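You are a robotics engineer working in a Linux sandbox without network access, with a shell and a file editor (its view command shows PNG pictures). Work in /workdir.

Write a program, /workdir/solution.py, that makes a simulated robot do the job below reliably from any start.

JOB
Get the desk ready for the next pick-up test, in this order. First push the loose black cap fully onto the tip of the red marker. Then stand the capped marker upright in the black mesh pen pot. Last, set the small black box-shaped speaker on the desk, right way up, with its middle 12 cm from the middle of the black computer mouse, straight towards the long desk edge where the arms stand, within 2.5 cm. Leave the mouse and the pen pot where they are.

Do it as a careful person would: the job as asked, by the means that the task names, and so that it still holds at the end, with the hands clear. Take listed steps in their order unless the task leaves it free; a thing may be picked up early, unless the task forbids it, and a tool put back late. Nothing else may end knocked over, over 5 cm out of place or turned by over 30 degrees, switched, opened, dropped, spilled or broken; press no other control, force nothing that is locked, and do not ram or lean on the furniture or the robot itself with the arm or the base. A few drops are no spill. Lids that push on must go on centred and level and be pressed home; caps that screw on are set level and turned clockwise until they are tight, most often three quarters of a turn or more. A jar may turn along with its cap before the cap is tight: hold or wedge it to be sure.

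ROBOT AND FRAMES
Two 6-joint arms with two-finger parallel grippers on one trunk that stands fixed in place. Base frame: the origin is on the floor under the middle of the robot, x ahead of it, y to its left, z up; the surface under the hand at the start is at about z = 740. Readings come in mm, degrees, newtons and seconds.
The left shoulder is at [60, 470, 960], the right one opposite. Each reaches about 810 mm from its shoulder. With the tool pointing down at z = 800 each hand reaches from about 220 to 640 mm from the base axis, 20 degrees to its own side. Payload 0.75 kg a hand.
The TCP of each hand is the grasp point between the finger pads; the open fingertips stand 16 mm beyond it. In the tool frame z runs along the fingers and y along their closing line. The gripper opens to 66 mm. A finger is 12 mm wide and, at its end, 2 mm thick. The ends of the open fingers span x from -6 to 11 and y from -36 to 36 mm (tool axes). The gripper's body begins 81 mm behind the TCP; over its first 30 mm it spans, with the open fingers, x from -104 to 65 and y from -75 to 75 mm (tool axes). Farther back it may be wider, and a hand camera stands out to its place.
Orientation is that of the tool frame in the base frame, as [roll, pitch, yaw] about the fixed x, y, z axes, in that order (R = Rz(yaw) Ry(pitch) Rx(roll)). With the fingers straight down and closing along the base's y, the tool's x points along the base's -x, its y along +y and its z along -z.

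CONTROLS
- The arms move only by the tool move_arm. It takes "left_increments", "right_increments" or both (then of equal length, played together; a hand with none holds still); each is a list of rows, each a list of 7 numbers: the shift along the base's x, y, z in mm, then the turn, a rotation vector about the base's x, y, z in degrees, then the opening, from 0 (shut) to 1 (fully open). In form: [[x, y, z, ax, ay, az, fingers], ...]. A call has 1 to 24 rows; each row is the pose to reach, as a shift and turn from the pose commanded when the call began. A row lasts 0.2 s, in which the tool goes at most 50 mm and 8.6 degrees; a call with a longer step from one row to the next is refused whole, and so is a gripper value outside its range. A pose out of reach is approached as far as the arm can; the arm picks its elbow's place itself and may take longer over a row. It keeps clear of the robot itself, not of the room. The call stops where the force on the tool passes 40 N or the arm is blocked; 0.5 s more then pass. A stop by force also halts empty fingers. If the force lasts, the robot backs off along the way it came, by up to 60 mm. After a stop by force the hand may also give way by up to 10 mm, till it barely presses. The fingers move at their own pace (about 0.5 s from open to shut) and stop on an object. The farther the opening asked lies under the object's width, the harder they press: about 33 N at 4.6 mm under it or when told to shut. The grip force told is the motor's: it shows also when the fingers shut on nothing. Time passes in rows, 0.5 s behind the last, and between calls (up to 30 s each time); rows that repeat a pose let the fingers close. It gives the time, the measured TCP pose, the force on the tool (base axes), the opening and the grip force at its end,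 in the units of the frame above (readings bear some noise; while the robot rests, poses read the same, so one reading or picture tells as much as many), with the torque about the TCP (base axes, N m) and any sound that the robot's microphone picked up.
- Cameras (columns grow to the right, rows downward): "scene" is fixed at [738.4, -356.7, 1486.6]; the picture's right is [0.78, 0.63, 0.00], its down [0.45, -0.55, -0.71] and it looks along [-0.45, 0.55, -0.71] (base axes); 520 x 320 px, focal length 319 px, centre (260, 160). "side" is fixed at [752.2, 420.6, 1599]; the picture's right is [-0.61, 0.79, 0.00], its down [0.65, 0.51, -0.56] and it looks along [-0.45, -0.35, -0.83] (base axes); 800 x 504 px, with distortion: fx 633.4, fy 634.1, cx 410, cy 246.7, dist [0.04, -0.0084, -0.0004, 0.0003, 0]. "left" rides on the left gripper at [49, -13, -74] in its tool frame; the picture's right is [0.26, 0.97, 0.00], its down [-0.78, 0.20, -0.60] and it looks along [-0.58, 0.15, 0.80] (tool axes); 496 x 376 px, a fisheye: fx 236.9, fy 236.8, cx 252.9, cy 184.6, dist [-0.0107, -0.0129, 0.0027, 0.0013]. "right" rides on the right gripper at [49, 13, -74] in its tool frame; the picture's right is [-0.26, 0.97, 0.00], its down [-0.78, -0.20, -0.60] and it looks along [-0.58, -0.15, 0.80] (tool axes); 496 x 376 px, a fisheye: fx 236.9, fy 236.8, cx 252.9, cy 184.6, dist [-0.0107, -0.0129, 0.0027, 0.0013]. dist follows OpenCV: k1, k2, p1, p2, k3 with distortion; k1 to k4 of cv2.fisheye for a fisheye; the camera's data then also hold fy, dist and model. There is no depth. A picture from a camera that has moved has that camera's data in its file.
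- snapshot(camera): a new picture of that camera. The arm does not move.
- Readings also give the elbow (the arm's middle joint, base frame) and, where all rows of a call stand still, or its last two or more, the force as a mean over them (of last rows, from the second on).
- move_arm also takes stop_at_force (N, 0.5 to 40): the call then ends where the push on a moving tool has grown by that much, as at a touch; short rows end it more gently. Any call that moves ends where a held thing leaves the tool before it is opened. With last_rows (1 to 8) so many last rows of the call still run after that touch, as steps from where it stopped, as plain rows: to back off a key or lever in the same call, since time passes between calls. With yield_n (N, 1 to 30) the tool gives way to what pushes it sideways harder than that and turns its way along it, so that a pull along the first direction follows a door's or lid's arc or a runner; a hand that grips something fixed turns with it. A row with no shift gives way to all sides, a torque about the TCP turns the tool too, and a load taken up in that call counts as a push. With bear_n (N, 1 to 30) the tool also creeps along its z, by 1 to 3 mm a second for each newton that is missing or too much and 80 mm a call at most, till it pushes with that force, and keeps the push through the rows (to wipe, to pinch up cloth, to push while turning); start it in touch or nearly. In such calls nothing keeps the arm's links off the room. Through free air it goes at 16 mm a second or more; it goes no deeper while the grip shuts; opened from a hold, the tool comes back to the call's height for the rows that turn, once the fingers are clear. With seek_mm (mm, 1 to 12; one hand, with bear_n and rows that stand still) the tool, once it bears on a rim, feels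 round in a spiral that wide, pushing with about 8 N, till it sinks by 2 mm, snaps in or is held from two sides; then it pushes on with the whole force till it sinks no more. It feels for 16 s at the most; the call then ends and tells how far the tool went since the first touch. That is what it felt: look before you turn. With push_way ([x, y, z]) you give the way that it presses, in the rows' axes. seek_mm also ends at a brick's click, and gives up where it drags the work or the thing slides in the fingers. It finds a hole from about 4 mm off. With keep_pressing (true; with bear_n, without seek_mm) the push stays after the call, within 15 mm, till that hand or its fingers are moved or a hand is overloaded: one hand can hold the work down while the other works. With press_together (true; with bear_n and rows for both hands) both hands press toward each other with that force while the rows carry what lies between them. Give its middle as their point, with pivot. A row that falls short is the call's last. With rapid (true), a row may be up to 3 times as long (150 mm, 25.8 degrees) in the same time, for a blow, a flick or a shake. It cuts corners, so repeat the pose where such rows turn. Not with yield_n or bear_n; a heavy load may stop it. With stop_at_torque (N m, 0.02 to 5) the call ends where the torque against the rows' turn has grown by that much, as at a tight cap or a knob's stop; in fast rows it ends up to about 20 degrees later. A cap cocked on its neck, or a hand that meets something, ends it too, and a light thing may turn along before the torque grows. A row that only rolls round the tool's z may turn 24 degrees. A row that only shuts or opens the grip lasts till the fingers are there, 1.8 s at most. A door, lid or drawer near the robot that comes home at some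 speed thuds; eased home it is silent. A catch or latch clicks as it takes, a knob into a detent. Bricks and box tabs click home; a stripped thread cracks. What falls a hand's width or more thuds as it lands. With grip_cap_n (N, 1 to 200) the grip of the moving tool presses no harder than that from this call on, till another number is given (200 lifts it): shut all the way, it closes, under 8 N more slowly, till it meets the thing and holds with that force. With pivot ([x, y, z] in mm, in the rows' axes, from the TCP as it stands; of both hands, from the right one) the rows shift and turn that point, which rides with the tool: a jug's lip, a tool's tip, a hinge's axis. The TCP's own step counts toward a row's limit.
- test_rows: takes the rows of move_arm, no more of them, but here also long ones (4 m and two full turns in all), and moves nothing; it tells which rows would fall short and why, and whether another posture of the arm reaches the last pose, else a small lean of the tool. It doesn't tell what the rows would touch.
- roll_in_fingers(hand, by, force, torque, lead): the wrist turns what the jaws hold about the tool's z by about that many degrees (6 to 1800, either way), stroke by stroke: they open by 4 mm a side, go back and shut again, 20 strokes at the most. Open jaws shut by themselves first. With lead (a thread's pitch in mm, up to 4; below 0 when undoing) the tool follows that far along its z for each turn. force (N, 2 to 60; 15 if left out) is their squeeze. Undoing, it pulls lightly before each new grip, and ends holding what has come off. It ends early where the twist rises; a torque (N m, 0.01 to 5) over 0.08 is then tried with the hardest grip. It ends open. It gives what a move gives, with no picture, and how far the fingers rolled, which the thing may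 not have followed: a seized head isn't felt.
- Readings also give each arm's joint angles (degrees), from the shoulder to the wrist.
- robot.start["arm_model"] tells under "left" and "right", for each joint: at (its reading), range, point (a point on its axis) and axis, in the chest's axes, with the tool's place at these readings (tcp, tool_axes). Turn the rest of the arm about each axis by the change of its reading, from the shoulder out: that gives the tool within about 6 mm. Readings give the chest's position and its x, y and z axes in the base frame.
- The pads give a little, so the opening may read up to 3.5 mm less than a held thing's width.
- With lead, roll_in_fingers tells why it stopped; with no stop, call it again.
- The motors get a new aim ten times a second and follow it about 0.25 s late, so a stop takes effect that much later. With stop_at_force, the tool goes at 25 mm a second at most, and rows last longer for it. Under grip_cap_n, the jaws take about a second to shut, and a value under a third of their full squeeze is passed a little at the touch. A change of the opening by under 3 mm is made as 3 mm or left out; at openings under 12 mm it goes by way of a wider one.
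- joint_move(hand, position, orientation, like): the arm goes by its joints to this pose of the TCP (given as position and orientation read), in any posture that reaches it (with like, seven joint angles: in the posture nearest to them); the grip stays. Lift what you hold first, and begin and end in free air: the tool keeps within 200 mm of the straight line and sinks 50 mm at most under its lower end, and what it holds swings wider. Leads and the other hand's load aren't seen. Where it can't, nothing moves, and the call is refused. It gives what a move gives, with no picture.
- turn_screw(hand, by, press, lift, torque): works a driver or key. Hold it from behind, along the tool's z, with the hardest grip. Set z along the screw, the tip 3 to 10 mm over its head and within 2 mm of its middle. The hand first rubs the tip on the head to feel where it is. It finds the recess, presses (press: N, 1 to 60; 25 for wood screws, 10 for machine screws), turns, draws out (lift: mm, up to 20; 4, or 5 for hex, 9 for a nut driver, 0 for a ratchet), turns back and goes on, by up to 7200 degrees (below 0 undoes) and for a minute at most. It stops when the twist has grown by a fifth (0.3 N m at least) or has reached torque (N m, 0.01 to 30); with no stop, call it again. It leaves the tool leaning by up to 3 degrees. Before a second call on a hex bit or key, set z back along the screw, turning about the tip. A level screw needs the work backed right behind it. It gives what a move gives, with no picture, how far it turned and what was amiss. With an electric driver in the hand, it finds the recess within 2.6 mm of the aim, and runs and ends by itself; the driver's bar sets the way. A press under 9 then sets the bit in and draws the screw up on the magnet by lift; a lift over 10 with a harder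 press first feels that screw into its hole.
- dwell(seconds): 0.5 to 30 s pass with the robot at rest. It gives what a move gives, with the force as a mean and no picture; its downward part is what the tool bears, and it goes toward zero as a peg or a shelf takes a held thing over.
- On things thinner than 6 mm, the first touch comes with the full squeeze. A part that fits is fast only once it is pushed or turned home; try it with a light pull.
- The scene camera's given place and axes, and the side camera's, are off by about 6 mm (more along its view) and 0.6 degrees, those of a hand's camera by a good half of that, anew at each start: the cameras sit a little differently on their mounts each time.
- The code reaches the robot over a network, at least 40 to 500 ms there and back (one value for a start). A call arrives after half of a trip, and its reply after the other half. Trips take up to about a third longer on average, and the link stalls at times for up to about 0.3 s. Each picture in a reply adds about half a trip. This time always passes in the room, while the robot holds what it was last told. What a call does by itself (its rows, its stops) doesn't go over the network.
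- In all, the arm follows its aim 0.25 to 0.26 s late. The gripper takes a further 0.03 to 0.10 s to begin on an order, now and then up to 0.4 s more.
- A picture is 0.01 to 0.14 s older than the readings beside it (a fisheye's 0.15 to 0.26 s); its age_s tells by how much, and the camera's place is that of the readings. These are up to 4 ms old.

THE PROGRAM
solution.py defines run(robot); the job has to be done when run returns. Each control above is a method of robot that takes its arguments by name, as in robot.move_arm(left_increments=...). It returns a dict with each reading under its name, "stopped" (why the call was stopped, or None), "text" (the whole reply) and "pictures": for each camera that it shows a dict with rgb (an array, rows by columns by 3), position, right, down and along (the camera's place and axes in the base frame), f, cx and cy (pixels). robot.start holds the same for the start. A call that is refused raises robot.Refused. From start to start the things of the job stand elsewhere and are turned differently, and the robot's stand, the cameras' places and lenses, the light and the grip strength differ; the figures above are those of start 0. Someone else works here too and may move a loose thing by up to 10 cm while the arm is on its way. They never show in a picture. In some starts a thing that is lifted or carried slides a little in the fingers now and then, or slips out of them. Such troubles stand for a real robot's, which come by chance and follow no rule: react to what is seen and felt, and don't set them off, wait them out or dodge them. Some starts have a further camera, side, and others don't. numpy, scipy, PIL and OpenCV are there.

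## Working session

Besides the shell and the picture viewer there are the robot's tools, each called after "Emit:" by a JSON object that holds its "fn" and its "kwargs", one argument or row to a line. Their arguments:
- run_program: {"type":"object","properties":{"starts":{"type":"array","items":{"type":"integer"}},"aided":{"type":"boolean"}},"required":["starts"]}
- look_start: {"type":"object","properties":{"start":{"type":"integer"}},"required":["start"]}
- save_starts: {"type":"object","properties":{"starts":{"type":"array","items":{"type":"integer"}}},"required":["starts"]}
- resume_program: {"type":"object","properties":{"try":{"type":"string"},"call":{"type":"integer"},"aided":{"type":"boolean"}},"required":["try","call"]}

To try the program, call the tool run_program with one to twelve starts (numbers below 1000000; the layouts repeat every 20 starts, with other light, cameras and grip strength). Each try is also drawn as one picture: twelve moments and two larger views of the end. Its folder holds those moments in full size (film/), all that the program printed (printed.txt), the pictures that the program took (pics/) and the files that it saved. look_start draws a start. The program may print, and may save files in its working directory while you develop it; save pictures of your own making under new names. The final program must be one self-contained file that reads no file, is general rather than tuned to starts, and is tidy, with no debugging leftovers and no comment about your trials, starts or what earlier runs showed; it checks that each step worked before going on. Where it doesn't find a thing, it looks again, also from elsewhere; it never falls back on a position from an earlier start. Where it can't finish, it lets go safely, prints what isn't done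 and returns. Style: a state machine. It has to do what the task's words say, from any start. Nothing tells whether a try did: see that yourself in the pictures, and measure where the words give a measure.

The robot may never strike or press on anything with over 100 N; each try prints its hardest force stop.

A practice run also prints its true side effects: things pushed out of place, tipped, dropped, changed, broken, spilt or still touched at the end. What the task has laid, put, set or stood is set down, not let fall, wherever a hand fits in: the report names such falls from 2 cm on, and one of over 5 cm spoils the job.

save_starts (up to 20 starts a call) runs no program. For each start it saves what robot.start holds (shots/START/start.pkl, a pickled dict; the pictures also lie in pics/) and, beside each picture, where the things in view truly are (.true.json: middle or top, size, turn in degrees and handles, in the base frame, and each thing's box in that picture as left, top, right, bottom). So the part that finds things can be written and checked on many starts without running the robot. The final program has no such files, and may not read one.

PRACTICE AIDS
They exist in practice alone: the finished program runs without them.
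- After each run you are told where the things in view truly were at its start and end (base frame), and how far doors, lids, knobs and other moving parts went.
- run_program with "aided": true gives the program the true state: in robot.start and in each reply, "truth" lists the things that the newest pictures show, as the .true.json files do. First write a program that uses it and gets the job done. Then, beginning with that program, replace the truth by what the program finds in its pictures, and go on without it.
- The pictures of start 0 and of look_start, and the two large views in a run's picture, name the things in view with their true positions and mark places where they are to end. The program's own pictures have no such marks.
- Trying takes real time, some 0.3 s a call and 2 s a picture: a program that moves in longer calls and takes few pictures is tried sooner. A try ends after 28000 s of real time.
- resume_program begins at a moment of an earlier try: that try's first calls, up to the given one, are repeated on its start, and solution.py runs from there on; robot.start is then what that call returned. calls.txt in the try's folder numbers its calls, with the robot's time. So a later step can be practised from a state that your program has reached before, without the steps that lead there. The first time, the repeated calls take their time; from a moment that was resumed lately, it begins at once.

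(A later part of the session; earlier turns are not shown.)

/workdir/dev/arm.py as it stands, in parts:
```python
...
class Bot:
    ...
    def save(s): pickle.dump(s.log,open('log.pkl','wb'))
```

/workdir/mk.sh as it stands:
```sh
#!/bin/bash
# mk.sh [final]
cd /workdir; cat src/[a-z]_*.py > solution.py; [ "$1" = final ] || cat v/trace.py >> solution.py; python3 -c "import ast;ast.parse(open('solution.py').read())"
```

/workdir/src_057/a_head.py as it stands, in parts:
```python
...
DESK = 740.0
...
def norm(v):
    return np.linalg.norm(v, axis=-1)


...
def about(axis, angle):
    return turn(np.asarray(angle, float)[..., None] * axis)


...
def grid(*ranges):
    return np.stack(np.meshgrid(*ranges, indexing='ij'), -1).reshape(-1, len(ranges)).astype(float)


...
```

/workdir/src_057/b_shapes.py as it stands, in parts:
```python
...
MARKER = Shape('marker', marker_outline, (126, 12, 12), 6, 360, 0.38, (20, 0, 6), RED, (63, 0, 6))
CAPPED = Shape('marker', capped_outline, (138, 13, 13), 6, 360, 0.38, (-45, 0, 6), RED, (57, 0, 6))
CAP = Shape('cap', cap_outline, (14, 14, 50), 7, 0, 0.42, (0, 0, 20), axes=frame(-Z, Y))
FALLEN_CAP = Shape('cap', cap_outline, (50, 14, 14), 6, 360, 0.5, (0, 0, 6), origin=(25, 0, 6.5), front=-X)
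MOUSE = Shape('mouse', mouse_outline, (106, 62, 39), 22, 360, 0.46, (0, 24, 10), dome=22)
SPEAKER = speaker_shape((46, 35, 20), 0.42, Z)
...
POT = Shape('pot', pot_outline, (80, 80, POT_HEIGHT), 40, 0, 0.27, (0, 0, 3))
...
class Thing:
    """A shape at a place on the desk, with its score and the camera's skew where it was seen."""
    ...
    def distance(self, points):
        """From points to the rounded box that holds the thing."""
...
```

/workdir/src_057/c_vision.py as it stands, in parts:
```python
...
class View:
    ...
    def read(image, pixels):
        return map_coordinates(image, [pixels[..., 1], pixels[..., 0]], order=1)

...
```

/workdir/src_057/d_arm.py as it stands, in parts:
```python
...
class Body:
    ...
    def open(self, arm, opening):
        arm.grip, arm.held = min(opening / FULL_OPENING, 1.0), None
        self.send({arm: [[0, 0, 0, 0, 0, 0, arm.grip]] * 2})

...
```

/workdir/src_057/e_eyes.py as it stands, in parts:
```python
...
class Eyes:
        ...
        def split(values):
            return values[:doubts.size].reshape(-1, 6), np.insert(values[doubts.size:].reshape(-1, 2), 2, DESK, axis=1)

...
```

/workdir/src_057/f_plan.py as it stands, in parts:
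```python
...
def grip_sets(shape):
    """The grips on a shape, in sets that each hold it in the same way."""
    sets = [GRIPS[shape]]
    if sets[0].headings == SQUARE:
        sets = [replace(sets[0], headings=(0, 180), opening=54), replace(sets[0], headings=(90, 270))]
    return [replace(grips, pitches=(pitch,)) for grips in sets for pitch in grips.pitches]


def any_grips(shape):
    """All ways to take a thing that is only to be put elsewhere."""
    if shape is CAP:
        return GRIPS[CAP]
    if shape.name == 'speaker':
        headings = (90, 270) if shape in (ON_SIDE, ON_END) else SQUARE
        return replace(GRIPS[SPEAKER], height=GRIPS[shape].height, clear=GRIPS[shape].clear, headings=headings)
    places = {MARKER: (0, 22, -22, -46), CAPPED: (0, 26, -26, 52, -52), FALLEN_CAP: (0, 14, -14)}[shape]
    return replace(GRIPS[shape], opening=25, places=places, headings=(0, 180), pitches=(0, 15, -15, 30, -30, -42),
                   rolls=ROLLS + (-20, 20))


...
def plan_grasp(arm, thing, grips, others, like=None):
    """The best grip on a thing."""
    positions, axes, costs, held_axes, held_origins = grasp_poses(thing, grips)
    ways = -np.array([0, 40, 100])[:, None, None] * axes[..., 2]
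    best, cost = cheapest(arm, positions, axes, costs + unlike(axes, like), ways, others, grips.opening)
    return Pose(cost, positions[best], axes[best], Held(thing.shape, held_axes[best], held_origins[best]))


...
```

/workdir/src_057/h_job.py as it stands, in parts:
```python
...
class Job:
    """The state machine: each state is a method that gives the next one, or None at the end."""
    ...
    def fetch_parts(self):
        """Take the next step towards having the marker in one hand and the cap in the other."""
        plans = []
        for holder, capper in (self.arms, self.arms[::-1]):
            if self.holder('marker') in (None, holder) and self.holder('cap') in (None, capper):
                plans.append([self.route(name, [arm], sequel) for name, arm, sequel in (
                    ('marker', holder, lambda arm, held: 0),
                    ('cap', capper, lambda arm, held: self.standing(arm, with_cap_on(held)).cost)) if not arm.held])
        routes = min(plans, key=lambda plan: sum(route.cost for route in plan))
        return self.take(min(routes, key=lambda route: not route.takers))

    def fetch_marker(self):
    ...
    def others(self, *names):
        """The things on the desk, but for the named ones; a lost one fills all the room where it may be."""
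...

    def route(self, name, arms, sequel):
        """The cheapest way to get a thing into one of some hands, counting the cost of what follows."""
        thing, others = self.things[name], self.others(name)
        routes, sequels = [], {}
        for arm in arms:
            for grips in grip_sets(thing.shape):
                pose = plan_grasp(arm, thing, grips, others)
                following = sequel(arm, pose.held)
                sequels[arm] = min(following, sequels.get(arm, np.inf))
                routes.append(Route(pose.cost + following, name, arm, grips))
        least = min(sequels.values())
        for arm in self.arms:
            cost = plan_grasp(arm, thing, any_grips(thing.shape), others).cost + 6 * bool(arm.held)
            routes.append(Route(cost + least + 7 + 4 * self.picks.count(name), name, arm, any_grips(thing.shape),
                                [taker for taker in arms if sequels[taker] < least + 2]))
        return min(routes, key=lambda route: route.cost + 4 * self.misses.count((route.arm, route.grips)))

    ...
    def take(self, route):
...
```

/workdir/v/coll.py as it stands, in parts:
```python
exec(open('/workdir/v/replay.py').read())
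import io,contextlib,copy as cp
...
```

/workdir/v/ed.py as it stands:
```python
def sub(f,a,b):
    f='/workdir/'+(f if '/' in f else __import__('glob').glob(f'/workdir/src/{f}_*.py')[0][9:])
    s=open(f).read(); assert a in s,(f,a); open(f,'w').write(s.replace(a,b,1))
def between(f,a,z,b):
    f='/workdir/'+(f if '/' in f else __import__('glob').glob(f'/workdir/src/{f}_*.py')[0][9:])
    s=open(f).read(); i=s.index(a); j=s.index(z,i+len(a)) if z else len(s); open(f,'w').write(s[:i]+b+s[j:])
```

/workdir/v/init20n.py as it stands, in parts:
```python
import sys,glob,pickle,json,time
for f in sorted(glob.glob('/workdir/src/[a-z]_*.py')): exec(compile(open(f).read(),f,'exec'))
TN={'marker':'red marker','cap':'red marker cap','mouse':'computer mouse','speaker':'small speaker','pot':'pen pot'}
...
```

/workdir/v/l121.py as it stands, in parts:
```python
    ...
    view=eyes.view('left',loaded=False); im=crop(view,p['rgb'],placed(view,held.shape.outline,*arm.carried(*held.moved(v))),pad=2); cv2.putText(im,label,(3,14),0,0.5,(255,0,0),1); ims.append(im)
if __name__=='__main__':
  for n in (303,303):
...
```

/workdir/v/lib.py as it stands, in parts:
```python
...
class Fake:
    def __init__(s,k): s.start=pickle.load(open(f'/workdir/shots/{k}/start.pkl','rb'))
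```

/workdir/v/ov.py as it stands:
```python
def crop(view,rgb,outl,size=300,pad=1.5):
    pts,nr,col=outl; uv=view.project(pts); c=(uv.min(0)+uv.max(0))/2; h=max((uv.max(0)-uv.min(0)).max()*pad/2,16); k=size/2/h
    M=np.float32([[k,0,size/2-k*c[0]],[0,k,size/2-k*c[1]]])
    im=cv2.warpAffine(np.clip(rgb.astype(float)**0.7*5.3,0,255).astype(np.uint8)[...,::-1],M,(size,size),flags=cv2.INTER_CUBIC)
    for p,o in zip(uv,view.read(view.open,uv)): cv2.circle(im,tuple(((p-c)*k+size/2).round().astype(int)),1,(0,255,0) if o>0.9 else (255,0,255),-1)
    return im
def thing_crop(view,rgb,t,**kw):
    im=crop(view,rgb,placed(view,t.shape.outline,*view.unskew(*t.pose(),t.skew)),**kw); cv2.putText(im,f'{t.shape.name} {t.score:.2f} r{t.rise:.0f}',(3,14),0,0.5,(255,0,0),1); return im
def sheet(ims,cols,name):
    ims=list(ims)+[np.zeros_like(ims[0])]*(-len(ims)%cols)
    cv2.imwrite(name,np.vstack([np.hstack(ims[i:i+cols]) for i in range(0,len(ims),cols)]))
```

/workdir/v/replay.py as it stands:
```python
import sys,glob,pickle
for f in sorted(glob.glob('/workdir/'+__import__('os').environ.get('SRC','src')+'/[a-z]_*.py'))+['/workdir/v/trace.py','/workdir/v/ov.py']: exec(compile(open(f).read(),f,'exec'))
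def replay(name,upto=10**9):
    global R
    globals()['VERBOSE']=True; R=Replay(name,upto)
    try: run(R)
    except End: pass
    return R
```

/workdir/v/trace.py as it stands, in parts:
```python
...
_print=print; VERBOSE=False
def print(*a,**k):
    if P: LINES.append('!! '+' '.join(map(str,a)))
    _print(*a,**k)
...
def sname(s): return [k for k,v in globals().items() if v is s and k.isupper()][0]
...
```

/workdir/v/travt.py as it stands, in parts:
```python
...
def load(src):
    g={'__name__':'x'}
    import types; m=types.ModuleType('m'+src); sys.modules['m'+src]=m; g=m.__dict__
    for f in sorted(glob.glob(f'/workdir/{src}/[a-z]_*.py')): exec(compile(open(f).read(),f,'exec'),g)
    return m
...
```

View /workdir/runs/057_start298/film/11_183s.png

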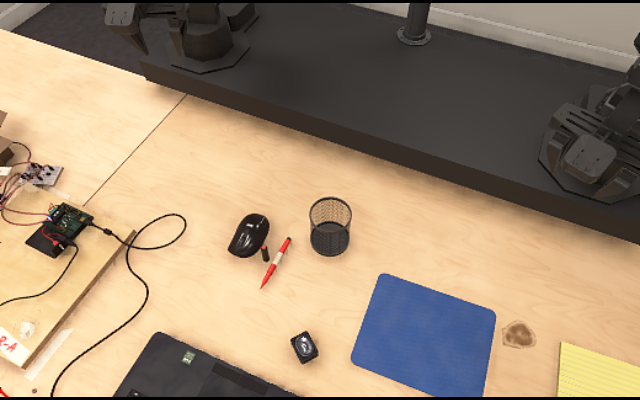

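```bash
cd /workdir; cat > v/stuck.py <<'E'
exec(open('/workdir/v/replay.py').read())
import io,contextlib
with contextlib.redirect_stdout(io.StringIO()):
    try: replay('057_start298',22)
    except BaseException as e: pass
J=JOB
for n,t in J.things.items(): _print(n,sname(t.shape),t.base,t.heading)
for name in ('marker','cap'):
    th=J.things[name]
    for without in ([],['cap' if name=='marker' else 'marker'],['pot'],['mouse']):
        _print(name,'without',without,[[round(float(plan_grasp(a,th,g,J.others(name,*without)).cost),1) for g in grip_sets(th.shape)+[any_grips(th.shape)]] for a in J.arms])
pickle.dump({n:(sname(t.shape),t.base,t.heading) for n,t in J.things.items()},open('/tmp/t298.pkl','wb'))
E
python3 v/stuck.py; cat > v/moved.py <<'E'
import glob,pickle,numpy as np
for d in sorted(glob.glob('runs/0[2-5]*_*')):
    try: log=pickle.load(open(d+'/log.pkl','rb')); log[0][2]
    except Exception: continue
    T={}
    for i,(n,k,r) in enumerate(log):
        for t in r.get('truth') or []:
            nm=t['name']
            if nm in('red marker','red marker cap','pen pot','computer mouse','small speaker'):
                c=np.array(t['centre'])
                if nm in T and i<40:
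                    c0,y0,i0=T[nm]
                    if np.linalg.norm(c-c0)>20 and abs(c[2]-c0[2])<2 and c[2]<795 and not any(min(rr.get('left_opening',66),rr.get('right_opening',66))<14 for _,_,rr in log[:i+1]): print(d[5:].replace('_start',':'),nm[-6:],(c-c0)[:2].round(),'%.0f'%np.linalg.norm(c-c0),'t%.0f'%(t['yaw']-y0),end=' | ')
                T[nm]=(c,t['yaw'],i)
E
python3 v/moved.py
```

```text
mouse MOUSE [ 467.6 -128.   740. ] 2.3779830391676016
pot POT [404.1  23.2 740. ] -0.005478529862729328
speaker SPEAKER [630.1  77.  740. ] 53.19961886880508
marker MARKER [500.1 -51.5 740. ] 0.6005084747624362
cap CAP [499.1 -74.8 740. ] -0.005473911429319994
marker without [] [[inf, inf, inf], [inf, inf, inf]]
marker without ['cap'] [[inf, inf, inf], [inf, inf, 9.4]]
marker without ['pot'] [[inf, inf, 4.5], [inf, inf, 2.9]]
marker without ['mouse'] [[inf, inf, inf], [inf, inf, 8.6]]
cap without [] [[inf, inf, inf, inf], [1.0, 0.9, 2.1, 0.9]]
cap without ['marker'] [[inf, inf, inf, inf], [1.0, 0.9, 2.1, 0.9]]
cap without ['pot'] [[9.9, inf, 5.5, 5.5], [1.0, 0.9, 2.1, 0.9]]
cap without ['mouse'] [[inf, inf, inf, inf], [0.2, 0.5, 0.6, 0.2]]
027:14 marker [-58.  10.] 59 t0 | 029:5 marker [-39.  50.] 63 t0 | 034:28 marker [  4. -85.] 85 t6 | 035:47 marker [41. 34.] 53 t1 | 035:54 marker [-70.  -8.] 70 t0 | 041:52 marker [-49. -32.] 59 t0 | 041:65 marker [69. 16.] 71 t0 | 042:52 marker [-67. -62.] 91 t0 | 042:69 marker [61. 47.] 77 t3 | 042:71 marker [-51.  35.] 62 t0 | 042:74 en pot [67. 18.] 69 t1 | 043:68 marker [17. 56.] 59 t-6 | 043:68 marker [ 7. 22.] 23 t-3 | 043:72 marker [-50. -40.] 64 t1 | 043:78 marker [-61.  18.] 64 t1 | 043:82 marker [65. 32.] 72 t0 | 043:84 marker [-62. -31.] 69 t1 | 045:81 marker [-85.  25.] 89 t0 | 045:87 marker [50. 25.] 56 t2 | 045:89 marker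 [-28.  74.] 79 t2 | 048:100 marker [33. 45.] 56 t3 | 048:103 marker [78. 32.] 84 t0 | 048:96 marker [-27. -60.] 66 t-1 | 049:116 marker [-59.   6.] 59 t0 | 049:116 marker [-37.   3.] 37 t0 | 049:118 en pot [69. 47.] 83 t1 | 052:133 marker [43. 42.] 60 t0 | 052:133 marker [17. 18.] 25 t0 | 052:135 marker [51. 57.] 76 t0 | 052:140 marker [-48.  60.] 77 t0 | 052:161 marker [-62.  12.] 63 t0 | 056:268 marker [-97.  17.] 98 t0 | 056:269 marker [49. 42.] 65 t-3 | 056:274 marker [-20.  77.] 80 t1 | 056:277 marker [-46. -38.] 60 t1 | 057:298 marker [90.  2.] 90 t0 | 
```

```bash
cd /workdir; nproc; ls shots | head -30 | tr '\n' ' '; cat > v/mc.py <<'E'
# mc.py N : shift a thing at random and see whether the planner can go on
import sys,glob,pickle,json,os
os.environ['OMP_NUM_THREADS']='1'; os.environ['OPENBLAS_NUM_THREADS']='1'
for f in sorted(glob.glob('/workdir/src/[a-z]_*.py')): exec(compile(open(f).read(),f,'exec'))
from multiprocessing import Pool
TN={'marker':('red marker',MARKER,90),'cap':('red marker cap',CAP,0),'mouse':('computer mouse',MOUSE,90),'speaker':('small speaker',SPEAKER,0),'pot':('pen pot',POT,0)}
class Rob:
    class Refused(Exception): pass
    def __init__(s,k): s.start=pickle.load(open(f'/workdir/shots/{k}/start.pkl','rb'))
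def layout(k):
    T={}
    for f in glob.glob(f'/workdir/shots/{k}/pics/*.true.json'):
        j=json.load(open(f))
        for t in (j if isinstance(j,list) else j['things']): T[t['name']]=t
    return {n:Thing(s,np.array([*T[a]['centre'][:2],DESK]),T[a]['yaw']+y) for n,(a,s,y) in TN.items()}
def gap(a,b):
    s=np.array(a.shape.size); pts=grid(np.linspace(-.5,.5,21),np.linspace(-.5,.5,13),[0])*s
    pts=a.base+pts@about(Z,a.heading).T+3*Z
    pts=pts[a.distance(pts)<0.1]
    return b.distance(pts).min()
def scenes(k,n,name,least=7):
    rnd=np.random.default_rng(k); base=layout(k)
    while n:
        a=rnd.uniform(0,2*np.pi); d=rnd.uniform(50,100); th=dict(base)
        th[name]=replace(th[name],base=th[name].base+[d*np.cos(a),d*np.sin(a),0])
        if min(gap(th[name],o) for m,o in th.items() if m!=name)>least: n-=1; yield th
def one(k):
    J=Job(Rob(k)); out=[]
    for th in scenes(k,N,NAME):
        J.things=th; c=lambda name,*w:min(plan_grasp(a,th[name],any_grips(th[name].shape),J.others(name,*w)).cost for a in J.arms)
        out.append((k,*th[NAME].xy,c('marker'),c('marker','cap'),c('marker','cap','speaker'),c('cap'),c('cap','marker'),c('speaker','marker','cap')))
    return out
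if __name__=='__main__':
    N,NAME=int(sys.argv[1]),sys.argv[2]
    with Pool(os.cpu_count()) as p: o=np.array(sum(p.map(one,range(20)),[]))
    np.save(f'/tmp/mc_{NAME}.npy',o); np.set_printoptions(precision=1,suppress=True,linewidth=200)
    for i,n in enumerate(['marker','marker w/o cap','marker w/o cap,speaker','cap','cap w/o marker','speaker']): print(n,'inf',np.isinf(o[:,3+i]).mean().round(3),'>20',(o[:,3+i]>20).mean().round(3),'>10',(o[:,3+i]>10).mean().round(3))
    print(o[np.isinf(o[:,4])|np.isinf(o[:,7])|np.isinf(o[:,8])|(np.isinf(o[:,3])&np.isinf(o[:,6]))][:25])
E
time python3 v/mc.py 30 marker
```

```text
2
0 1 10 11 12 13 14 15 16 17 18 19 2 3 4 5 6 7 8 9 marker inf 0.003 >20 0.027 >10 0.04
marker w/o cap inf 0.002 >20 0.012 >10 0.027
marker w/o cap,speaker inf 0.002 >20 0.012 >10 0.027
cap inf 0.0 >20 0.0 >10 0.0
cap w/o marker inf 0.0 >20 0.0 >10 0.0
speaker inf 0.0 >20 0.0 >10 0.05
[[ 13.  476.  126.4   inf   inf   inf   0.8   0.8   6.1]]
real	0m11.515s
user	0m21.055s
sys	0m0.248s
```

```bash
cd /workdir; for n in pot mouse speaker cap; do echo == $n; python3 v/mc.py 30 $n; done; cat > v/mc2.py <<'E'
exec(open('/workdir/v/mc.py').read().split("def one")[0])
G=any_grips(MARKER)
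VAR={'now':G,'open20':replace(G,opening=20),'places':replace(G,places=(0,11,-11,22,-22,-34,-46,-54)),'roll30':replace(G,rolls=(0,-10,10,-20,20,-30,30)),'twist20':replace(G,twists=(0,-20,20)),
 'pitch':replace(G,pitches=(0,15,-15,30,-30,-42,45,-55)),'r30t20':replace(G,twists=(0,-20,20),rolls=(0,-10,10,-20,20,-30,30))}
def one(k):
    J=Job(Rob(k)); out=[]
    for nm in('marker','pot'):
      for th in scenes(k,100,nm,4):
        J.things=th; c=lambda g:min(plan_grasp(a,th['marker'],g,J.others('marker','cap')).cost for a in J.arms)
        if c(G)>18: out.append((k,*(th['marker'].xy-th['pot'].xy),*(th['marker'].xy-th['mouse'].xy),*[c(g) for g in VAR.values()]))
    return out
with Pool(2) as p: o=np.array(sum(p.map(one,range(20)),[]))
np.set_printoptions(precision=0,suppress=True,linewidth=200); print(len(o),'of 4000',list(VAR)); print(np.isinf(o[:,5:]).sum(0),(o[:,5:]>18).sum(0)); print(o[np.isinf(o[:,5])][:30])
E
time python3 v/mc2.py
```

```text
== pot
marker inf 0.002 >20 0.005 >10 0.015
marker w/o cap inf 0.002 >20 0.005 >10 0.015
marker w/o cap,speaker inf 0.002 >20 0.005 >10 0.015
cap inf 0.0 >20 0.0 >10 0.0
cap w/o marker inf 0.0 >20 0.0 >10 0.0
speaker inf 0.025 >20 0.03 >10 0.087
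[[  1.  497.1 155.7   0.5   0.5   0.5   0.7   0.6   inf]
 [  1.  483.7 131.3   0.5   0.5   0.5   0.7   0.6   inf]
 [  1.  520.7  58.4   0.5   0.5   0.5   0.7   0.6   inf]
 [  1.  489.4 162.4   0.5   0.5   0.5   0.7   0.6   inf]
 [  1.  511.1  97.8   0.5   0.5   0.5   0.7   0.6   inf]
 [  1.  491.4 151.9   0.5   0.5   0.5   0.7   0.6   inf]
 [  1.  480.4 139.1   0.5   0.5   0.5   0.7   0.6   inf]
 [  1.  501.2 129.4   0.5   0.5   0.5   0.7   0.6   inf]
 [  2.  498.9 169.4   0.4   0.4   0.4   0.3   0.3   inf]
 [ 13.  538.1 225.4   0.3   0.3   0.3   0.8   0.8   inf]
 [ 13.  535.9 127.    0.3   0.3   0.3   2.9   2.4   inf]
 [ 13.  528.3 170.    0.3   0.3   0.3   0.9   0.9   inf]
 [ 13.  530.5 195.    0.3   0.3   0.3   0.8   0.8   inf]
 [ 13.  438.6 103.5   inf   inf   inf   3.2   2.4   6.1]
 [ 13.  539.5 223.9   0.3   0.3   0.3   0.8   0.8   inf]
 [ 13.  540.3 148.6   0.3   0.3   0.3   2.    2.    inf]]
== mouse
marker inf 0.003 >20 0.003 >10 0.007
marker w/o cap inf 0.003 >20 0.003 >10 0.007
marker w/o cap,speaker inf 0.003 >20 0.003 >10 0.007
cap inf 0.0 >20 0.0 >10 0.0
cap w/o marker inf 0.0 >20 0.0 >10 0.0
speaker inf 0.002 >20 0.003 >10 0.003
[[   9.   564.  -140.     0.5    0.5    0.5    0.1    0.1    inf]
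 [  10.   394.9  -97.6    inf    inf    inf    0.1    0.1    4.6]
 [  10.   416.7  -97.6    inf    inf    inf    0.4    0.4    4.6]]
== speaker
marker inf 0.0 >20 0.0 >10 0.0
marker w/o cap inf 0.0 >20 0.0 >10 0.0
marker w/o cap,speaker inf 0.0 >20 0.0 >10 0.0
cap inf 0.0 >20 0.0 >10 0.0
cap w/o marker inf 0.0 >20 0.0 >10 0.0
speaker inf 0.128 >20 0.132 >10 0.133
[[  1.  679.   50.8   1.3   1.3   1.3   0.7   0.6   inf]
 [  1.  647.7  36.1   1.3   1.3   1.3   0.7   0.6   inf]
 [  1.  646.1  49.    1.3   1.3   1.3   0.7   0.6   inf]
 [  1.  729.7  92.4   1.3   1.3   1.3   0.7   0.6   inf]
 [  1.  720.1 131.8   1.3   1.3   1.3   0.7   0.6   inf]
 [  1.  686.4  49.2   1.3   1.3   1.3   0.7   0.6   inf]
 [  1.  703.1  39.5   1.3   1.3   1.3   0.7   0.6   inf]
 [  1.  698.5  61.5   1.3   1.3   1.3   0.7   0.6   inf]
 [  3.  698.1 130.7   0.5   0.5   0.5   0.3   0.3   inf]
 [  3.  670.   24.    0.5   0.5   0.5   0.3   0.3   inf]
 [  3.  704.5 139.    0.5   0.5   0.5   0.3   0.3   inf]
 [  3.  637.5   1.5   0.5   0.5   0.5   0.3   0.3   inf]
 [  3.  743.7  99.9   0.5   0.5   0.5   0.3   0.3   inf]
 [  3.  706.6  49.1   0.5   0.5   0.5   0.3   0.3   inf]
 [  3.  728.8 115.2   0.5   0.5   0.5   0.3   0.3   inf]
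 [  3.  684.9  26.3   0.5   0.5   0.5   0.3   0.3   inf]
 [  3.  684.8  60.9   0.5   0.5   0.5   0.3   0.3   inf]
 [  3.  685.9  42.6   0.5   0.5   0.5   0.3   0.3   inf]
 [  3.  689.   52.8   0.5   0.5   0.5   0.3   0.3   inf]
 [  5.  643.2  24.    0.5   0.5   0.5   0.1   0.1   inf]
 [  5.  673.3  31.1   0.5   0.5   0.5   0.1   0.1   inf]
 [  5.  616.7 -35.5   0.5   0.5   0.5   0.1   0.1   inf]
 [  5.  613.4 -35.6   0.5   0.5   0.5   0.1   0.1   inf]
 [  5.  674.3   9.8   0.5   0.5   0.5   0.1   0.1   inf]
 [  5.  657.2  48.4   0.5   0.5   0.5   0.1   0.1   inf]]
== cap
marker inf 0.0 >20 0.0 >10 0.0
marker w/o cap inf 0.0 >20 0.0 >10 0.0
marker w/o cap,speaker inf 0.0 >20 0.0 >10 0.0
cap inf 0.033 >20 0.038 >10 0.043
cap w/o marker inf 0.033 >20 0.038 >10 0.043
speaker inf 0.0 >20 0.0 >10 0.05
[[  0.  649.   28.3   0.3   0.3   0.3   inf   inf   0.7]
 [  0.  612.1   2.7   0.3   0.3   0.3   inf   inf   0.7]
 [  0.  638.3 -13.3   0.3   0.3   0.3   inf   inf   0.7]
 [  0.  647.2  18.5   0.3   0.3   0.3   inf   inf   0.7]
 [  1.  517.8  60.    1.3   1.3   1.3   inf   inf   5.4]
 [  1.  494.4  50.8   1.3   1.3   1.3   inf   inf   5.4]
 [  1.  495.7  68.1   1.3   1.3   1.3   inf   inf   5.4]
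 [  1.  486.1  44.2   1.3   1.3   1.3   inf   inf   5.4]
 [  2.  460.1 117.5   1.8   1.8   1.8   inf   inf   1. ]
 [  4.  620.8   3.5   2.7   2.7   2.7   inf   inf   0. ]
 [  4.  623.4   0.5   2.7   2.7   2.7   inf   inf   0. ]
 [ 13.  529.5 118.3   0.4   0.4   0.4   inf   inf   6.1]
 [ 13.  638.3  -1.4   0.4   0.4   0.4   inf   inf   6.1]
 [ 16.  639.9  22.5   2.    2.    0.5   inf   inf   0.9]
 [ 18.  466.2  10.    4.1   4.1   4.1   inf   inf   4.7]
 [ 19.  634.4  15.1   0.5   0.5   0.5   inf   inf   4.7]
 [ 19.  625.4  12.    0.5   0.5   0.5   inf   inf   4.7]
 [ 19.  626.9   2.6   0.5   0.5   0.5   inf   inf   4.7]
 [ 19.  628.7 -12.4   0.5   0.5   0.5   inf   inf   4.7]
 [ 19.  648.7 -32.4   0.5   0.5   0.5   inf   inf   4.7]]
43 of 4000 ['now', 'open20', 'places', 'roll30', 'twist20', 'pitch', 'r30t20']
[7 3 1 3 3 7 1] [43 31 33 42 31 43 32]
[[   1.   29.  -56.  -39.  107.   inf   40.   35.   45.   inf   inf   37.]
 [   2.   19.  -50.  -55.  155.   inf   inf   30.   inf   39.   inf   21.]
 [  10.  105. -188.    6.   45.   inf   inf   inf   inf   inf   inf   inf]
 [  13.   24.  -54. -189.  174.   inf   40.   30.   53.   41.   inf   41.]
 [  13.   24.  -54. -202.   98.   inf   41.   31.   55.   43.   inf   28.]
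 [  13.   48.  -51. -202.   98.   inf   inf   21.   22.   inf   inf   21.]
 [  13.   17.  -50. -202.   98.   inf   40.   23.   54.   35.   inf   36.]]
real	0m17.981s
user	0m33.668s
sys	0m0.238s
```

```bash
cd /workdir; python3 - <<'E'
exec(open('/workdir/v/ed.py').read())
sub('h','''        routes = min(plans, key=lambda plan: sum(route.cost for route in plan))
        return self.take(min(routes, key=lambda route: not route.takers))
''','''        routes = min(plans, key=lambda plan: sum(min(route.cost, 1000) for route in plan))
        return self.take(min(routes, key=lambda r: (np.isinf(r.cost), self.hemmed_in(r.name), not r.takers)))
''')
sub('h','''    def route(self, name, arms, sequel):
''','''    def hemmed_in(self, name):
        """Whether the marker or the cap is much easier to take once the other one is out of the way."""
        thing = self.things[name]
        now, later = [min(plan_grasp(arm, thing, any_grips(thing.shape), others).cost for arm in self.arms)
                      for others in (self.others(name), self.others('marker', 'cap'))]
        return now > later + 8

    def route(self, name, arms, sequel):
''')
sub('f','''    places = {MARKER: (0, 22, -22, -46), CAPPED: (0, 26, -26, 52, -52), FALLEN_CAP: (0, 14, -14)}[shape]
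''','''    places = {MARKER: (0, 17, -17, -30, -42, -54), CAPPED: (0, 26, -26, 52, -52), FALLEN_CAP: (0, 14, -14)}[shape]
''')
E
python3 v/mc.py 100 marker; cat > /tmp/t.py <<'E'
exec(open('/workdir/v/mc.py').read().split("def one")[0])
import time
J=Job(Rob(18)); J.things={n:Thing(globals()[s],b,h) for n,(s,b,h) in pickle.load(open('/tmp/t298.pkl','rb')).items()}
J.take=lambda r:print(r.name,r.arm.name,r.cost,r.takers)
t=time.time(); J.fetch_parts(); print(time.time()-t)
for pl in ((0,22,-22,-46),(0,17,-17,-30,-42,-54),(0,20,-17,-30,-42,-54),(0,10,20,-17,-30,-42,-54)):
    print(pl,[[round(float(plan_grasp(a,J.things['marker'],replace(any_grips(MARKER),places=pl),J.others(*w)).cost),1) for a in J.arms] for w in (['marker'],['marker','cap'])])
E
python3 /tmp/t.py
```

```text
marker inf 0.003 >20 0.022 >10 0.04
marker w/o cap inf 0.002 >20 0.009 >10 0.026
marker w/o cap,speaker inf 0.002 >20 0.009 >10 0.026
cap inf 0.0 >20 0.0 >10 0.0
cap w/o marker inf 0.0 >20 0.0 >10 0.0
speaker inf 0.0 >20 0.0 >10 0.05
[[   2.   440.9  102.1    inf    inf    inf    0.7    0.7    1. ]
 [   2.   440.7  100.6    inf    inf    inf    0.7    0.7    1. ]
 [  10.   435.2 -144.7    inf    inf    inf    0.1    0.1    4.6]]
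cap right 1.5387666692531385 None
0.1742856502532959
(0, 22, -22, -46) [[inf, inf], [inf, 9.5]]
(0, 17, -17, -30, -42, -54) [[inf, 23.0], [inf, 10.6]]
(0, 20, -17, -30, -42, -54) [[inf, 23.0], [inf, 9.9]]
(0, 10, 20, -17, -30, -42, -54) [[inf, 23.0], [inf, 9.9]]
```

```bash
cd /workdir; ./mk.sh; cp -r src src_058
```

```text
(no output)
```

Emit:
{"fn": "run_program", "kwargs": {
  "starts": [298,302,310,313,321,338],
  "aided": true
}}

```text
start 298: the program ran to its end; ended at 260 s after 128 calls; force stops 0; side effects: none; picture: runs/058_start298/film.png
truly, at the start (base frame, mm): red marker middle [413.0, -50.0, 746.0], turned -90.0 degrees; pen pot middle [405.0, 29.0, 789.0], turned -83.0 degrees; small speaker middle [632.0, 80.0, 750.0], turned 54.0 degrees; desk top [595.0, -400.0, 740.0], turned -90.0 degrees; computer mouse middle [467.0, -124.0, 760.0], turned -89.0 degrees; main mouse button middle [493.0, -111.0, 763.0], turned to -0.0 degrees (shut 0.0, open 2.0); menu mouse button middle [497.0, -136.0, 762.0], turned to -0.0 degrees (shut 0.0, open 2.0); scroll wheel middle [498.0, -123.0, 761.0], turned to -0.0 degrees (shut 0.0, open 360.0); red marker cap middle [500.0, -70.0, 765.0], turned -90.0 degrees
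truly, at the end (base frame, mm): red marker middle [204.0, -104.0, 746.0], turned 168.0 degrees; pen pot middle [405.0, 29.0, 789.0], turned -83.0 degrees; small speaker middle [632.0, 80.0, 750.0], turned 54.0 degrees; desk top [595.0, -400.0, 740.0], turned -90.0 degrees; computer mouse middle [467.0, -124.0, 760.0], turned -89.0 degrees; menu mouse button middle [497.0, -136.0, 762.0], turned to -0.0 degrees (shut 0.0, open 2.0); scroll wheel middle [498.0, -123.0, 761.0], turned to -0.0 degrees (shut 0.0, open 360.0); main mouse button middle [493.0, -111.0, 763.0], turned to -0.0 degrees (shut 0.0, open 2.0); red marker cap middle [500.0, -70.0, 765.0], turned -90.0 degrees; mouse mat middle [520.0, 270.0, 742.0], turned -87.0 degrees; small usb plug middle [592.0, -412.0, 772.0], turned -2.0 degrees; usb cable middle [665.0, -285.0, 747.0]; round power plug middle [645.0, -434.0, 774.0], turned -2.0 degrees; notepad middle [570.0, 610.0, 744.0], turned -86.0 degrees; board power socket middle [645.0, -450.0, 774.0], slid to 0.0 (shut 0.0, open 0.0); seventh lead plug middle [626.0, -489.0, 785.0], turned -92.0 degrees
truly, parts that move: main mouse button turns from 0 (shut) to 2 (open) degrees: -0 at the start, -0 to -0 on the way, -0 at the end; menu mouse button turns from 0 (shut) to 2 (open) degrees: -0 at the start, -0 to -0 on the way, -0 at the end; scroll wheel turns from 0 (shut) to 360 (open) degrees: -0 at the start, -0 to -0 on the way, -0 at the end; board power socket slides from 0 (shut) to 0 (open) mm: 0 at the start, 0 to 0 on the way, 0 at the end; board usb socket slides from 0 (shut) to 0 (open) mm: 0 at the start, 0 to 0 on the way, 0 at the end
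fetch_parts: the fingers have not closed properly on the marker
survey: moved meanwhile: marker
fetch_parts: the hand cannot get at the marker
fetch_parts: the hand cannot get at the marker
fetch_parts: the hand cannot get at the marker
fetch_parts: the hand cannot get at the marker
fetch_parts: the hand cannot get at the marker
fetch_parts: the hand cannot get at the marker
fetch_parts: the hand cannot get at the marker
fetch_parts: the hand cannot get at the marker
fetch_parts: the hand cannot get at the marker
fetch_parts: the hand cannot get at the marker
fetch_parts: the hand cannot get at the marker
fetch_parts: the hand cannot get at the marker
give_up: moved meanwhile: cap
Not done: capping the marker; standing the marker in the pot; setting the speaker down before the mouse
129 calls, picks ['marker', 'marker'] pecks 0

start 302: the program ran to its end; ended at 360 s after 212 calls; force stops 0; side effects: none; picture: runs/058_start302/film.png
truly, at the start (base frame, mm): red marker middle [413.0, 50.0, 746.0], turned -90.0 degrees; pen pot middle [408.0, 158.0, 789.0], turned -68.0 degrees; small speaker middle [608.0, 171.0, 750.0], turned 144.0 degrees; desk top [595.0, -300.0, 740.0], turned -90.0 degrees; computer mouse middle [468.0, -105.0, 760.0], turned -89.0 degrees; main mouse button middle [494.0, -92.0, 763.0], turned to -0.0 degrees (shut 0.0, open 2.0); scroll wheel middle [499.0, -104.0, 761.0], turned to -0.0 degrees (shut 0.0, open 360.0); menu mouse button middle [498.0, -117.0, 762.0], turned to -0.0 degrees (shut 0.0, open 2.0); red marker cap middle [500.0, 30.0, 765.0], turned -90.0 degrees; mouse mat middle [520.0, 370.0, 742.0], turned -87.0 degrees; small usb plug middle [592.0, -312.0, 772.0], turned -2.0 degrees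; usb cable middle [665.0, -185.0, 747.0]
truly, at the end (base frame, mm): red marker middle [431.0, 167.0, 807.0], turned 24.0 degrees; pen pot middle [408.0, 158.0, 789.0], turned -68.0 degrees; small speaker middle [341.0, -105.0, 750.0], turned 115.0 degrees; desk top [595.0, -300.0, 740.0], turned -90.0 degrees; computer mouse middle [468.0, -105.0, 760.0], turned -89.0 degrees; red marker cap middle [439.0, 170.0, 856.0], turned -48.0 degrees; menu mouse button middle [498.0, -117.0, 762.0], turned to -0.0 degrees (shut 0.0, open 2.0); scroll wheel middle [499.0, -104.0, 761.0], turned to -0.0 degrees (shut 0.0, open 360.0); main mouse button middle [494.0, -92.0, 763.0], turned to -0.0 degrees (shut 0.0, open 2.0); small usb plug middle [592.0, -312.0, 772.0], turned -2.0 degrees; mouse mat middle [520.0, 370.0, 742.0], turned -87.0 degrees; round power plug middle [645.0, -334.0, 774.0], turned -2.0 degrees; green circuit board middle [626.0, -393.0, 769.0], turned -92.0 degrees; first signal lead middle [534.0, -520.0, 779.0]; wide tape strip middle [551.0, -476.0, 740.0], turned -90.0 degrees; usb cable middle [665.0, -185.0, 747.0]
truly, parts that move: main mouse button turns from 0 (shut) to 2 (open) degrees: -0 at the start, -0 to -0 on the way, -0 at the end; scroll wheel turns from 0 (shut) to 360 (open) degrees: -0 at the start, -0 to -0 on the way, -0 at the end; menu mouse button turns from 0 (shut) to 2 (open) degrees: -0 at the start, -0 to -0 on the way, -0 at the end; space key slides from 0 (shut) to 2 (open) mm: -0 at the start, -0 to -0 on the way, -0 at the end; forward arrow key slides from 0 (shut) to 2 (open) mm: -0 at the start, -0 to -0 on the way, -0 at the end; alt key slides from 0 (shut) to 2 (open) mm: -0 at the start, -0 to -0 on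 the way, -0 at the end; board usb socket slides from 0 (shut) to 0 (open) mm: 0 at the start, 0 to 0 on the way, 0 at the end; board power socket slides from 0 (shut) to 0 (open) mm: 0 at the start, 0 to 0 on the way, 0 at the end
The desk is ready.
213 calls, picks ['marker', 'cap', 'speaker'] pecks 1

start 310: the program ran to its end; ended at 529 s after 300 calls; force stops 0; side effects: none; picture: runs/058_start310/film.png
truly, at the start (base frame, mm): red marker middle [413.0, -50.0, 746.0], turned -90.0 degrees; pen pot middle [330.0, 43.0, 789.0], turned -43.0 degrees; small speaker middle [571.0, 5.0, 750.0], turned -35.0 degrees; desk top [595.0, -400.0, 740.0], turned -90.0 degrees; computer mouse middle [429.0, -190.0, 760.0], turned -89.0 degrees; main mouse button middle [455.0, -177.0, 763.0], turned to -0.0 degrees (shut 0.0, open 2.0); menu mouse button middle [459.0, -202.0, 762.0], turned to -0.0 degrees (shut 0.0, open 2.0); scroll wheel middle [460.0, -189.0, 761.0], turned to -0.0 degrees (shut 0.0, open 360.0); red marker cap middle [500.0, -70.0, 765.0], turned -90.0 degrees; mouse mat middle [520.0, 270.0, 742.0], turned -87.0 degrees; small usb plug middle [592.0, -412.0, 772.0], turned -2.0 degrees; usb cable middle [665.0, -285.0, 747.0]; round power plug middle [645.0, -434.0, 774.0], turned -2.0 degrees
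truly, at the end (base frame, mm): red marker middle [319.0, 22.0, 807.0], turned -27.0 degrees; pen pot middle [330.0, 43.0, 789.0], turned -43.0 degrees; small speaker middle [311.0, -186.0, 750.0], turned -167.0 degrees; desk top [595.0, -400.0, 740.0], turned -90.0 degrees; computer mouse middle [429.0, -190.0, 760.0], turned -89.0 degrees; red marker cap middle [315.0, 14.0, 856.0], turned -141.0 degrees; menu mouse button middle [459.0, -202.0, 762.0], turned to -0.0 degrees (shut 0.0, open 2.0); main mouse button middle [455.0, -177.0, 763.0], turned to -0.0 degrees (shut 0.0, open 2.0); scroll wheel middle [460.0, -189.0, 761.0], turned to -0.0 degrees (shut 0.0, open 360.0); mouse mat middle [520.0, 270.0, 742.0], turned -87.0 degrees; small usb plug middle [592.0, -412.0, 772.0], turned -2.0 degrees; usb cable middle [665.0, -285.0, 747.0]; round power plug middle [645.0, -434.0, 774.0], turned -2.0 degrees; board power socket middle [645.0, -450.0, 774.0], slid to 0.0 (shut 0.0, open 0.0); eighth lead plug middle [619.0, -500.0, 785.0], turned -92.0 degrees
truly, parts that move: main mouse button turns from 0 (shut) to 2 (open) degrees: -0 at the start, -0 to -0 on the way, -0 at the end; menu mouse button turns from 0 (shut) to 2 (open) degrees: -0 at the start, -0 to -0 on the way, -0 at the end; scroll wheel turns from 0 (shut) to 360 (open) degrees: -0 at the start, -0 to -0 on the way, -0 at the end; space key slides from 0 (shut) to 2 (open) mm: -0 at the start, -0 to -0 on the way, -0 at the end; second shift key slides from 0 (shut) to 2 (open) mm: -0 at the start, -0 to -0 on the way, -0 at the end; board power socket slides from 0 (shut) to 0 (open) mm: 0 at the start, 0 to 0 on the way, 0 at the end; second alt key slides from 0 (shut) to 2 (open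) mm: -0 at the start, -0 to -0 on the way, -0 at the end; second ctrl key slides from 0 (shut) to 2 (open) mm: -0 at the start, -0 to -0 on the way, -0 at the end
fetch_parts: the marker has slipped out of the right hand
The desk is ready.
301 calls, picks ['marker', 'marker', 'marker', 'cap', 'speaker'] pecks 1

start 313: the program ran to its end; ended at 399 s after 237 calls; force stops 0; side effects: none; picture: runs/058_start313/film.png
truly, at the start (base frame, mm): red marker middle [463.0, 50.0, 746.0], turned -90.0 degrees; pen pot middle [452.0, 180.0, 789.0], turned -35.0 degrees; small speaker middle [674.0, 130.0, 750.0], turned -29.0 degrees; desk top [645.0, -300.0, 740.0], turned -90.0 degrees; computer mouse middle [665.0, -48.0, 760.0], turned -89.0 degrees; red marker cap middle [550.0, 30.0, 765.0], turned -90.0 degrees; main mouse button middle [691.0, -35.0, 763.0], turned to -0.0 degrees (shut 0.0, open 2.0); menu mouse button middle [695.0, -60.0, 762.0], turned to -0.0 degrees (shut 0.0, open 2.0); scroll wheel middle [696.0, -47.0, 761.0], turned to -0.0 degrees (shut 0.0, open 360.0)
truly, at the end (base frame, mm): red marker middle [449.0, 169.0, 807.0], turned -96.0 degrees; pen pot middle [452.0, 180.0, 789.0], turned -35.0 degrees; small speaker middle [545.0, -55.0, 750.0], turned -40.0 degrees; desk top [645.0, -300.0, 740.0], turned -90.0 degrees; computer mouse middle [665.0, -48.0, 760.0], turned -89.0 degrees; red marker cap middle [449.0, 169.0, 857.0], turned -168.0 degrees; mouse mat middle [570.0, 370.0, 742.0], turned -87.0 degrees; small usb plug middle [642.0, -312.0, 772.0], turned -2.0 degrees; first signal lead middle [584.0, -520.0, 779.0]; first lead plug middle [556.0, -526.0, 756.0], turned -70.0 degrees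; green circuit board middle [676.0, -393.0, 769.0], turned -92.0 degrees; round power plug middle [695.0, -334.0, 774.0], turned -2.0 degrees; wide tape strip middle [601.0, -476.0, 740.0], turned -90.0 degrees; board power socket middle [695.0, -350.0, 774.0], slid to 0.0 (shut 0.0, open 0.0)
truly, parts that move: main mouse button turns from 0 (shut) to 2 (open) degrees: -0 at the start, -0 to -0 on the way, -0 at the end; menu mouse button turns from 0 (shut) to 2 (open) degrees: -0 at the start, -0 to -0 on the way, -0 at the end; scroll wheel turns from 0 (shut) to 360 (open) degrees: -0 at the start, -0 to -0 on the way, -0 at the end; back arrow key slides from 0 (shut) to 2 (open) mm: -0 at the start, -0 to -0 on the way, -0 at the end; down arrow key slides from 0 (shut) to 2 (open) mm: -0 at the start, -0 to -0 on the way, -0 at the end; second alt key slides from 0 (shut) to 2 (open) mm: -0 at the start, -0 to -0 on the way, -0 at the end; second ctrl key slides from 0 (shut) to 2 (open) mm: -0 at the start, -0 to -0 on the way, -0 at the end; board power socket slides from 0 (shut) to 0 (open) mm: 0 at the start, 0 to 0 on the way, 0 at the end
fetch_parts: the marker is not where it was
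The desk is ready.
238 calls, picks ['marker', 'cap', 'speaker'] pecks 5

start 321: the program ran to its end; ended at 573 s after 345 calls; force stops 0; side effects: none; picture: runs/058_start321/film.png
truly, at the start (base frame, mm): red marker middle [413.0, 0.0, 746.0], turned -90.0 degrees; pen pot middle [437.0, 79.0, 789.0], turned 167.0 degrees; small speaker middle [646.0, 113.0, 750.0], turned 170.0 degrees; desk top [595.0, -350.0, 740.0], turned -90.0 degrees; computer mouse middle [505.0, -84.0, 760.0], turned -89.0 degrees; red marker cap middle [500.0, -20.0, 765.0], turned -90.0 degrees; main mouse button middle [531.0, -71.0, 763.0], turned to -0.0 degrees (shut 0.0, open 2.0); menu mouse button middle [535.0, -96.0, 762.0], turned to -0.0 degrees (shut 0.0, open 2.0); scroll wheel middle [536.0, -83.0, 761.0], turned to -0.0 degrees (shut 0.0, open 360.0); small usb plug middle [592.0, -362.0, 772.0], turned -2.0 degrees; usb cable middle [665.0, -235.0, 747.0]
truly, at the end (base frame, mm): red marker middle [423.0, 59.0, 807.0], turned -122.0 degrees; pen pot middle [437.0, 79.0, 789.0], turned 167.0 degrees; small speaker middle [386.0, -84.0, 750.0], turned 161.0 degrees; desk top [595.0, -350.0, 740.0], turned -90.0 degrees; computer mouse middle [505.0, -84.0, 760.0], turned -89.0 degrees; red marker cap middle [419.0, 52.0, 856.0], turned -144.0 degrees; mouse mat middle [520.0, 320.0, 742.0], turned -87.0 degrees; menu mouse button middle [535.0, -96.0, 762.0], turned to -0.0 degrees (shut 0.0, open 2.0); scroll wheel middle [536.0, -83.0, 761.0], turned to -0.0 degrees (shut 0.0, open 360.0); main mouse button middle [531.0, -71.0, 763.0], turned to -0.0 degrees (shut 0.0, open 2.0); small usb plug middle [592.0, -362.0,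 772.0], turned -2.0 degrees; round power plug middle [645.0, -384.0, 774.0], turned -2.0 degrees; seventh lead plug middle [626.0, -439.0, 785.0], turned -92.0 degrees; eighth lead plug middle [618.0, -450.0, 785.0], turned -92.0 degrees; usb cable middle [665.0, -235.0, 747.0]; board power socket middle [645.0, -400.0, 774.0], slid to 0.0 (shut 0.0, open 0.0)
truly, parts that move: main mouse button turns from 0 (shut) to 2 (open) degrees: -0 at the start, -0 to -0 on the way, -0 at the end; menu mouse button turns from 0 (shut) to 2 (open) degrees: -0 at the start, -0 to -0 on the way, -0 at the end; scroll wheel turns from 0 (shut) to 360 (open) degrees: -0 at the start, -0 to -0 on the way, -0 at the end; board power socket slides from 0 (shut) to 0 (open) mm: 0 at the start, 0 to 0 on the way, 0 at the end; down arrow key slides from 0 (shut) to 2 (open) mm: -0 at the start, -0 to -0 on the way, -0 at the end; forward arrow key slides from 0 (shut) to 2 (open) mm: -0 at the start, -0 to -0 on the way, -0 at the end; back arrow key slides from 0 (shut) to 2 (open) mm: -0 at the start, -0 to -0 on the way, -0 at the end; second ctrl key slides from 0 (shut) to 2 (open) mm: -0 at the start, -0 to -0 on the way, -0 at the end
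place_speaker: moved meanwhile: pot
The desk is ready.
346 calls, picks ['marker', 'marker', 'cap', 'speaker', 'speaker'] pecks 1

start 338: the program ran to its end; ended at 479 s after 245 calls; force stops 0; side effects: none; picture: runs/058_start338/film.png
truly, at the start (base frame, mm): red marker middle [413.0, -50.0, 746.0], turned -90.0 degrees; pen pot middle [405.0, 29.0, 789.0], turned -83.0 degrees; small speaker middle [632.0, 80.0, 750.0], turned 54.0 degrees; desk top [595.0, -400.0, 740.0], turned -90.0 degrees; computer mouse middle [467.0, -124.0, 760.0], turned -89.0 degrees; red marker cap middle [500.0, -70.0, 765.0], turned -90.0 degrees; main mouse button middle [493.0, -111.0, 763.0], turned to -0.0 degrees (shut 0.0, open 2.0); scroll wheel middle [498.0, -123.0, 761.0], turned to -0.0 degrees (shut 0.0, open 360.0); mouse mat middle [520.0, 270.0, 742.0], turned -87.0 degrees; menu mouse button middle [497.0, -136.0, 762.0], turned to -0.0 degrees (shut 0.0, open 2.0)
truly, at the end (base frame, mm): red marker middle [384.0, 20.0, 807.0], turned -158.0 degrees; pen pot middle [405.0, 29.0, 789.0], turned -83.0 degrees; small speaker middle [346.0, -120.0, 750.0], turned 40.0 degrees; desk top [595.0, -400.0, 740.0], turned -90.0 degrees; computer mouse middle [467.0, -124.0, 760.0], turned -89.0 degrees; red marker cap middle [375.0, 17.0, 856.0], turned -113.0 degrees; menu mouse button middle [497.0, -136.0, 762.0], turned to -0.0 degrees (shut 0.0, open 2.0); scroll wheel middle [498.0, -123.0, 761.0], turned to -0.0 degrees (shut 0.0, open 360.0); main mouse button middle [493.0, -111.0, 763.0], turned to -0.0 degrees (shut 0.0, open 2.0); mouse mat middle [520.0, 270.0, 742.0], turned -87.0 degrees; small usb plug middle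 [592.0, -412.0, 772.0], turned -2.0 degrees; usb cable middle [665.0, -285.0, 747.0]; round power plug middle [645.0, -434.0, 774.0], turned -2.0 degrees; board power socket middle [645.0, -450.0, 774.0], slid to 0.0 (shut 0.0, open 0.0); seventh lead plug middle [626.0, -488.0, 785.0], turned -92.0 degrees
truly, parts that move: main mouse button turns from 0 (shut) to 2 (open) degrees: -0 at the start, -0 to -0 on the way, -0 at the end; scroll wheel turns from 0 (shut) to 360 (open) degrees: -0 at the start, -0 to -0 on the way, -0 at the end; menu mouse button turns from 0 (shut) to 2 (open) degrees: -0 at the start, -0 to -0 on the way, -0 at the end; back arrow key slides from 0 (shut) to 2 (open) mm: -0 at the start, -0 to -0 on the way, -0 at the end; down arrow key slides from 0 (shut) to 2 (open) mm: -0 at the start, -0 to -0 on the way, -0 at the end; forward arrow key slides from 0 (shut) to 2 (open) mm: -0 at the start, -0 to -0 on the way, -0 at the end; second ctrl key slides from 0 (shut) to 2 (open) mm: -0 at the start, -0 to -0 on the way, -0 at the end; second alt key slides from 0 (shut) to 2 (open) mm: -0 at the start, -0 to -0 on the way, -0 at the end
The desk is ready.
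246 calls, picks ['marker', 'marker', 'cap', 'speaker'] pecks 1
```

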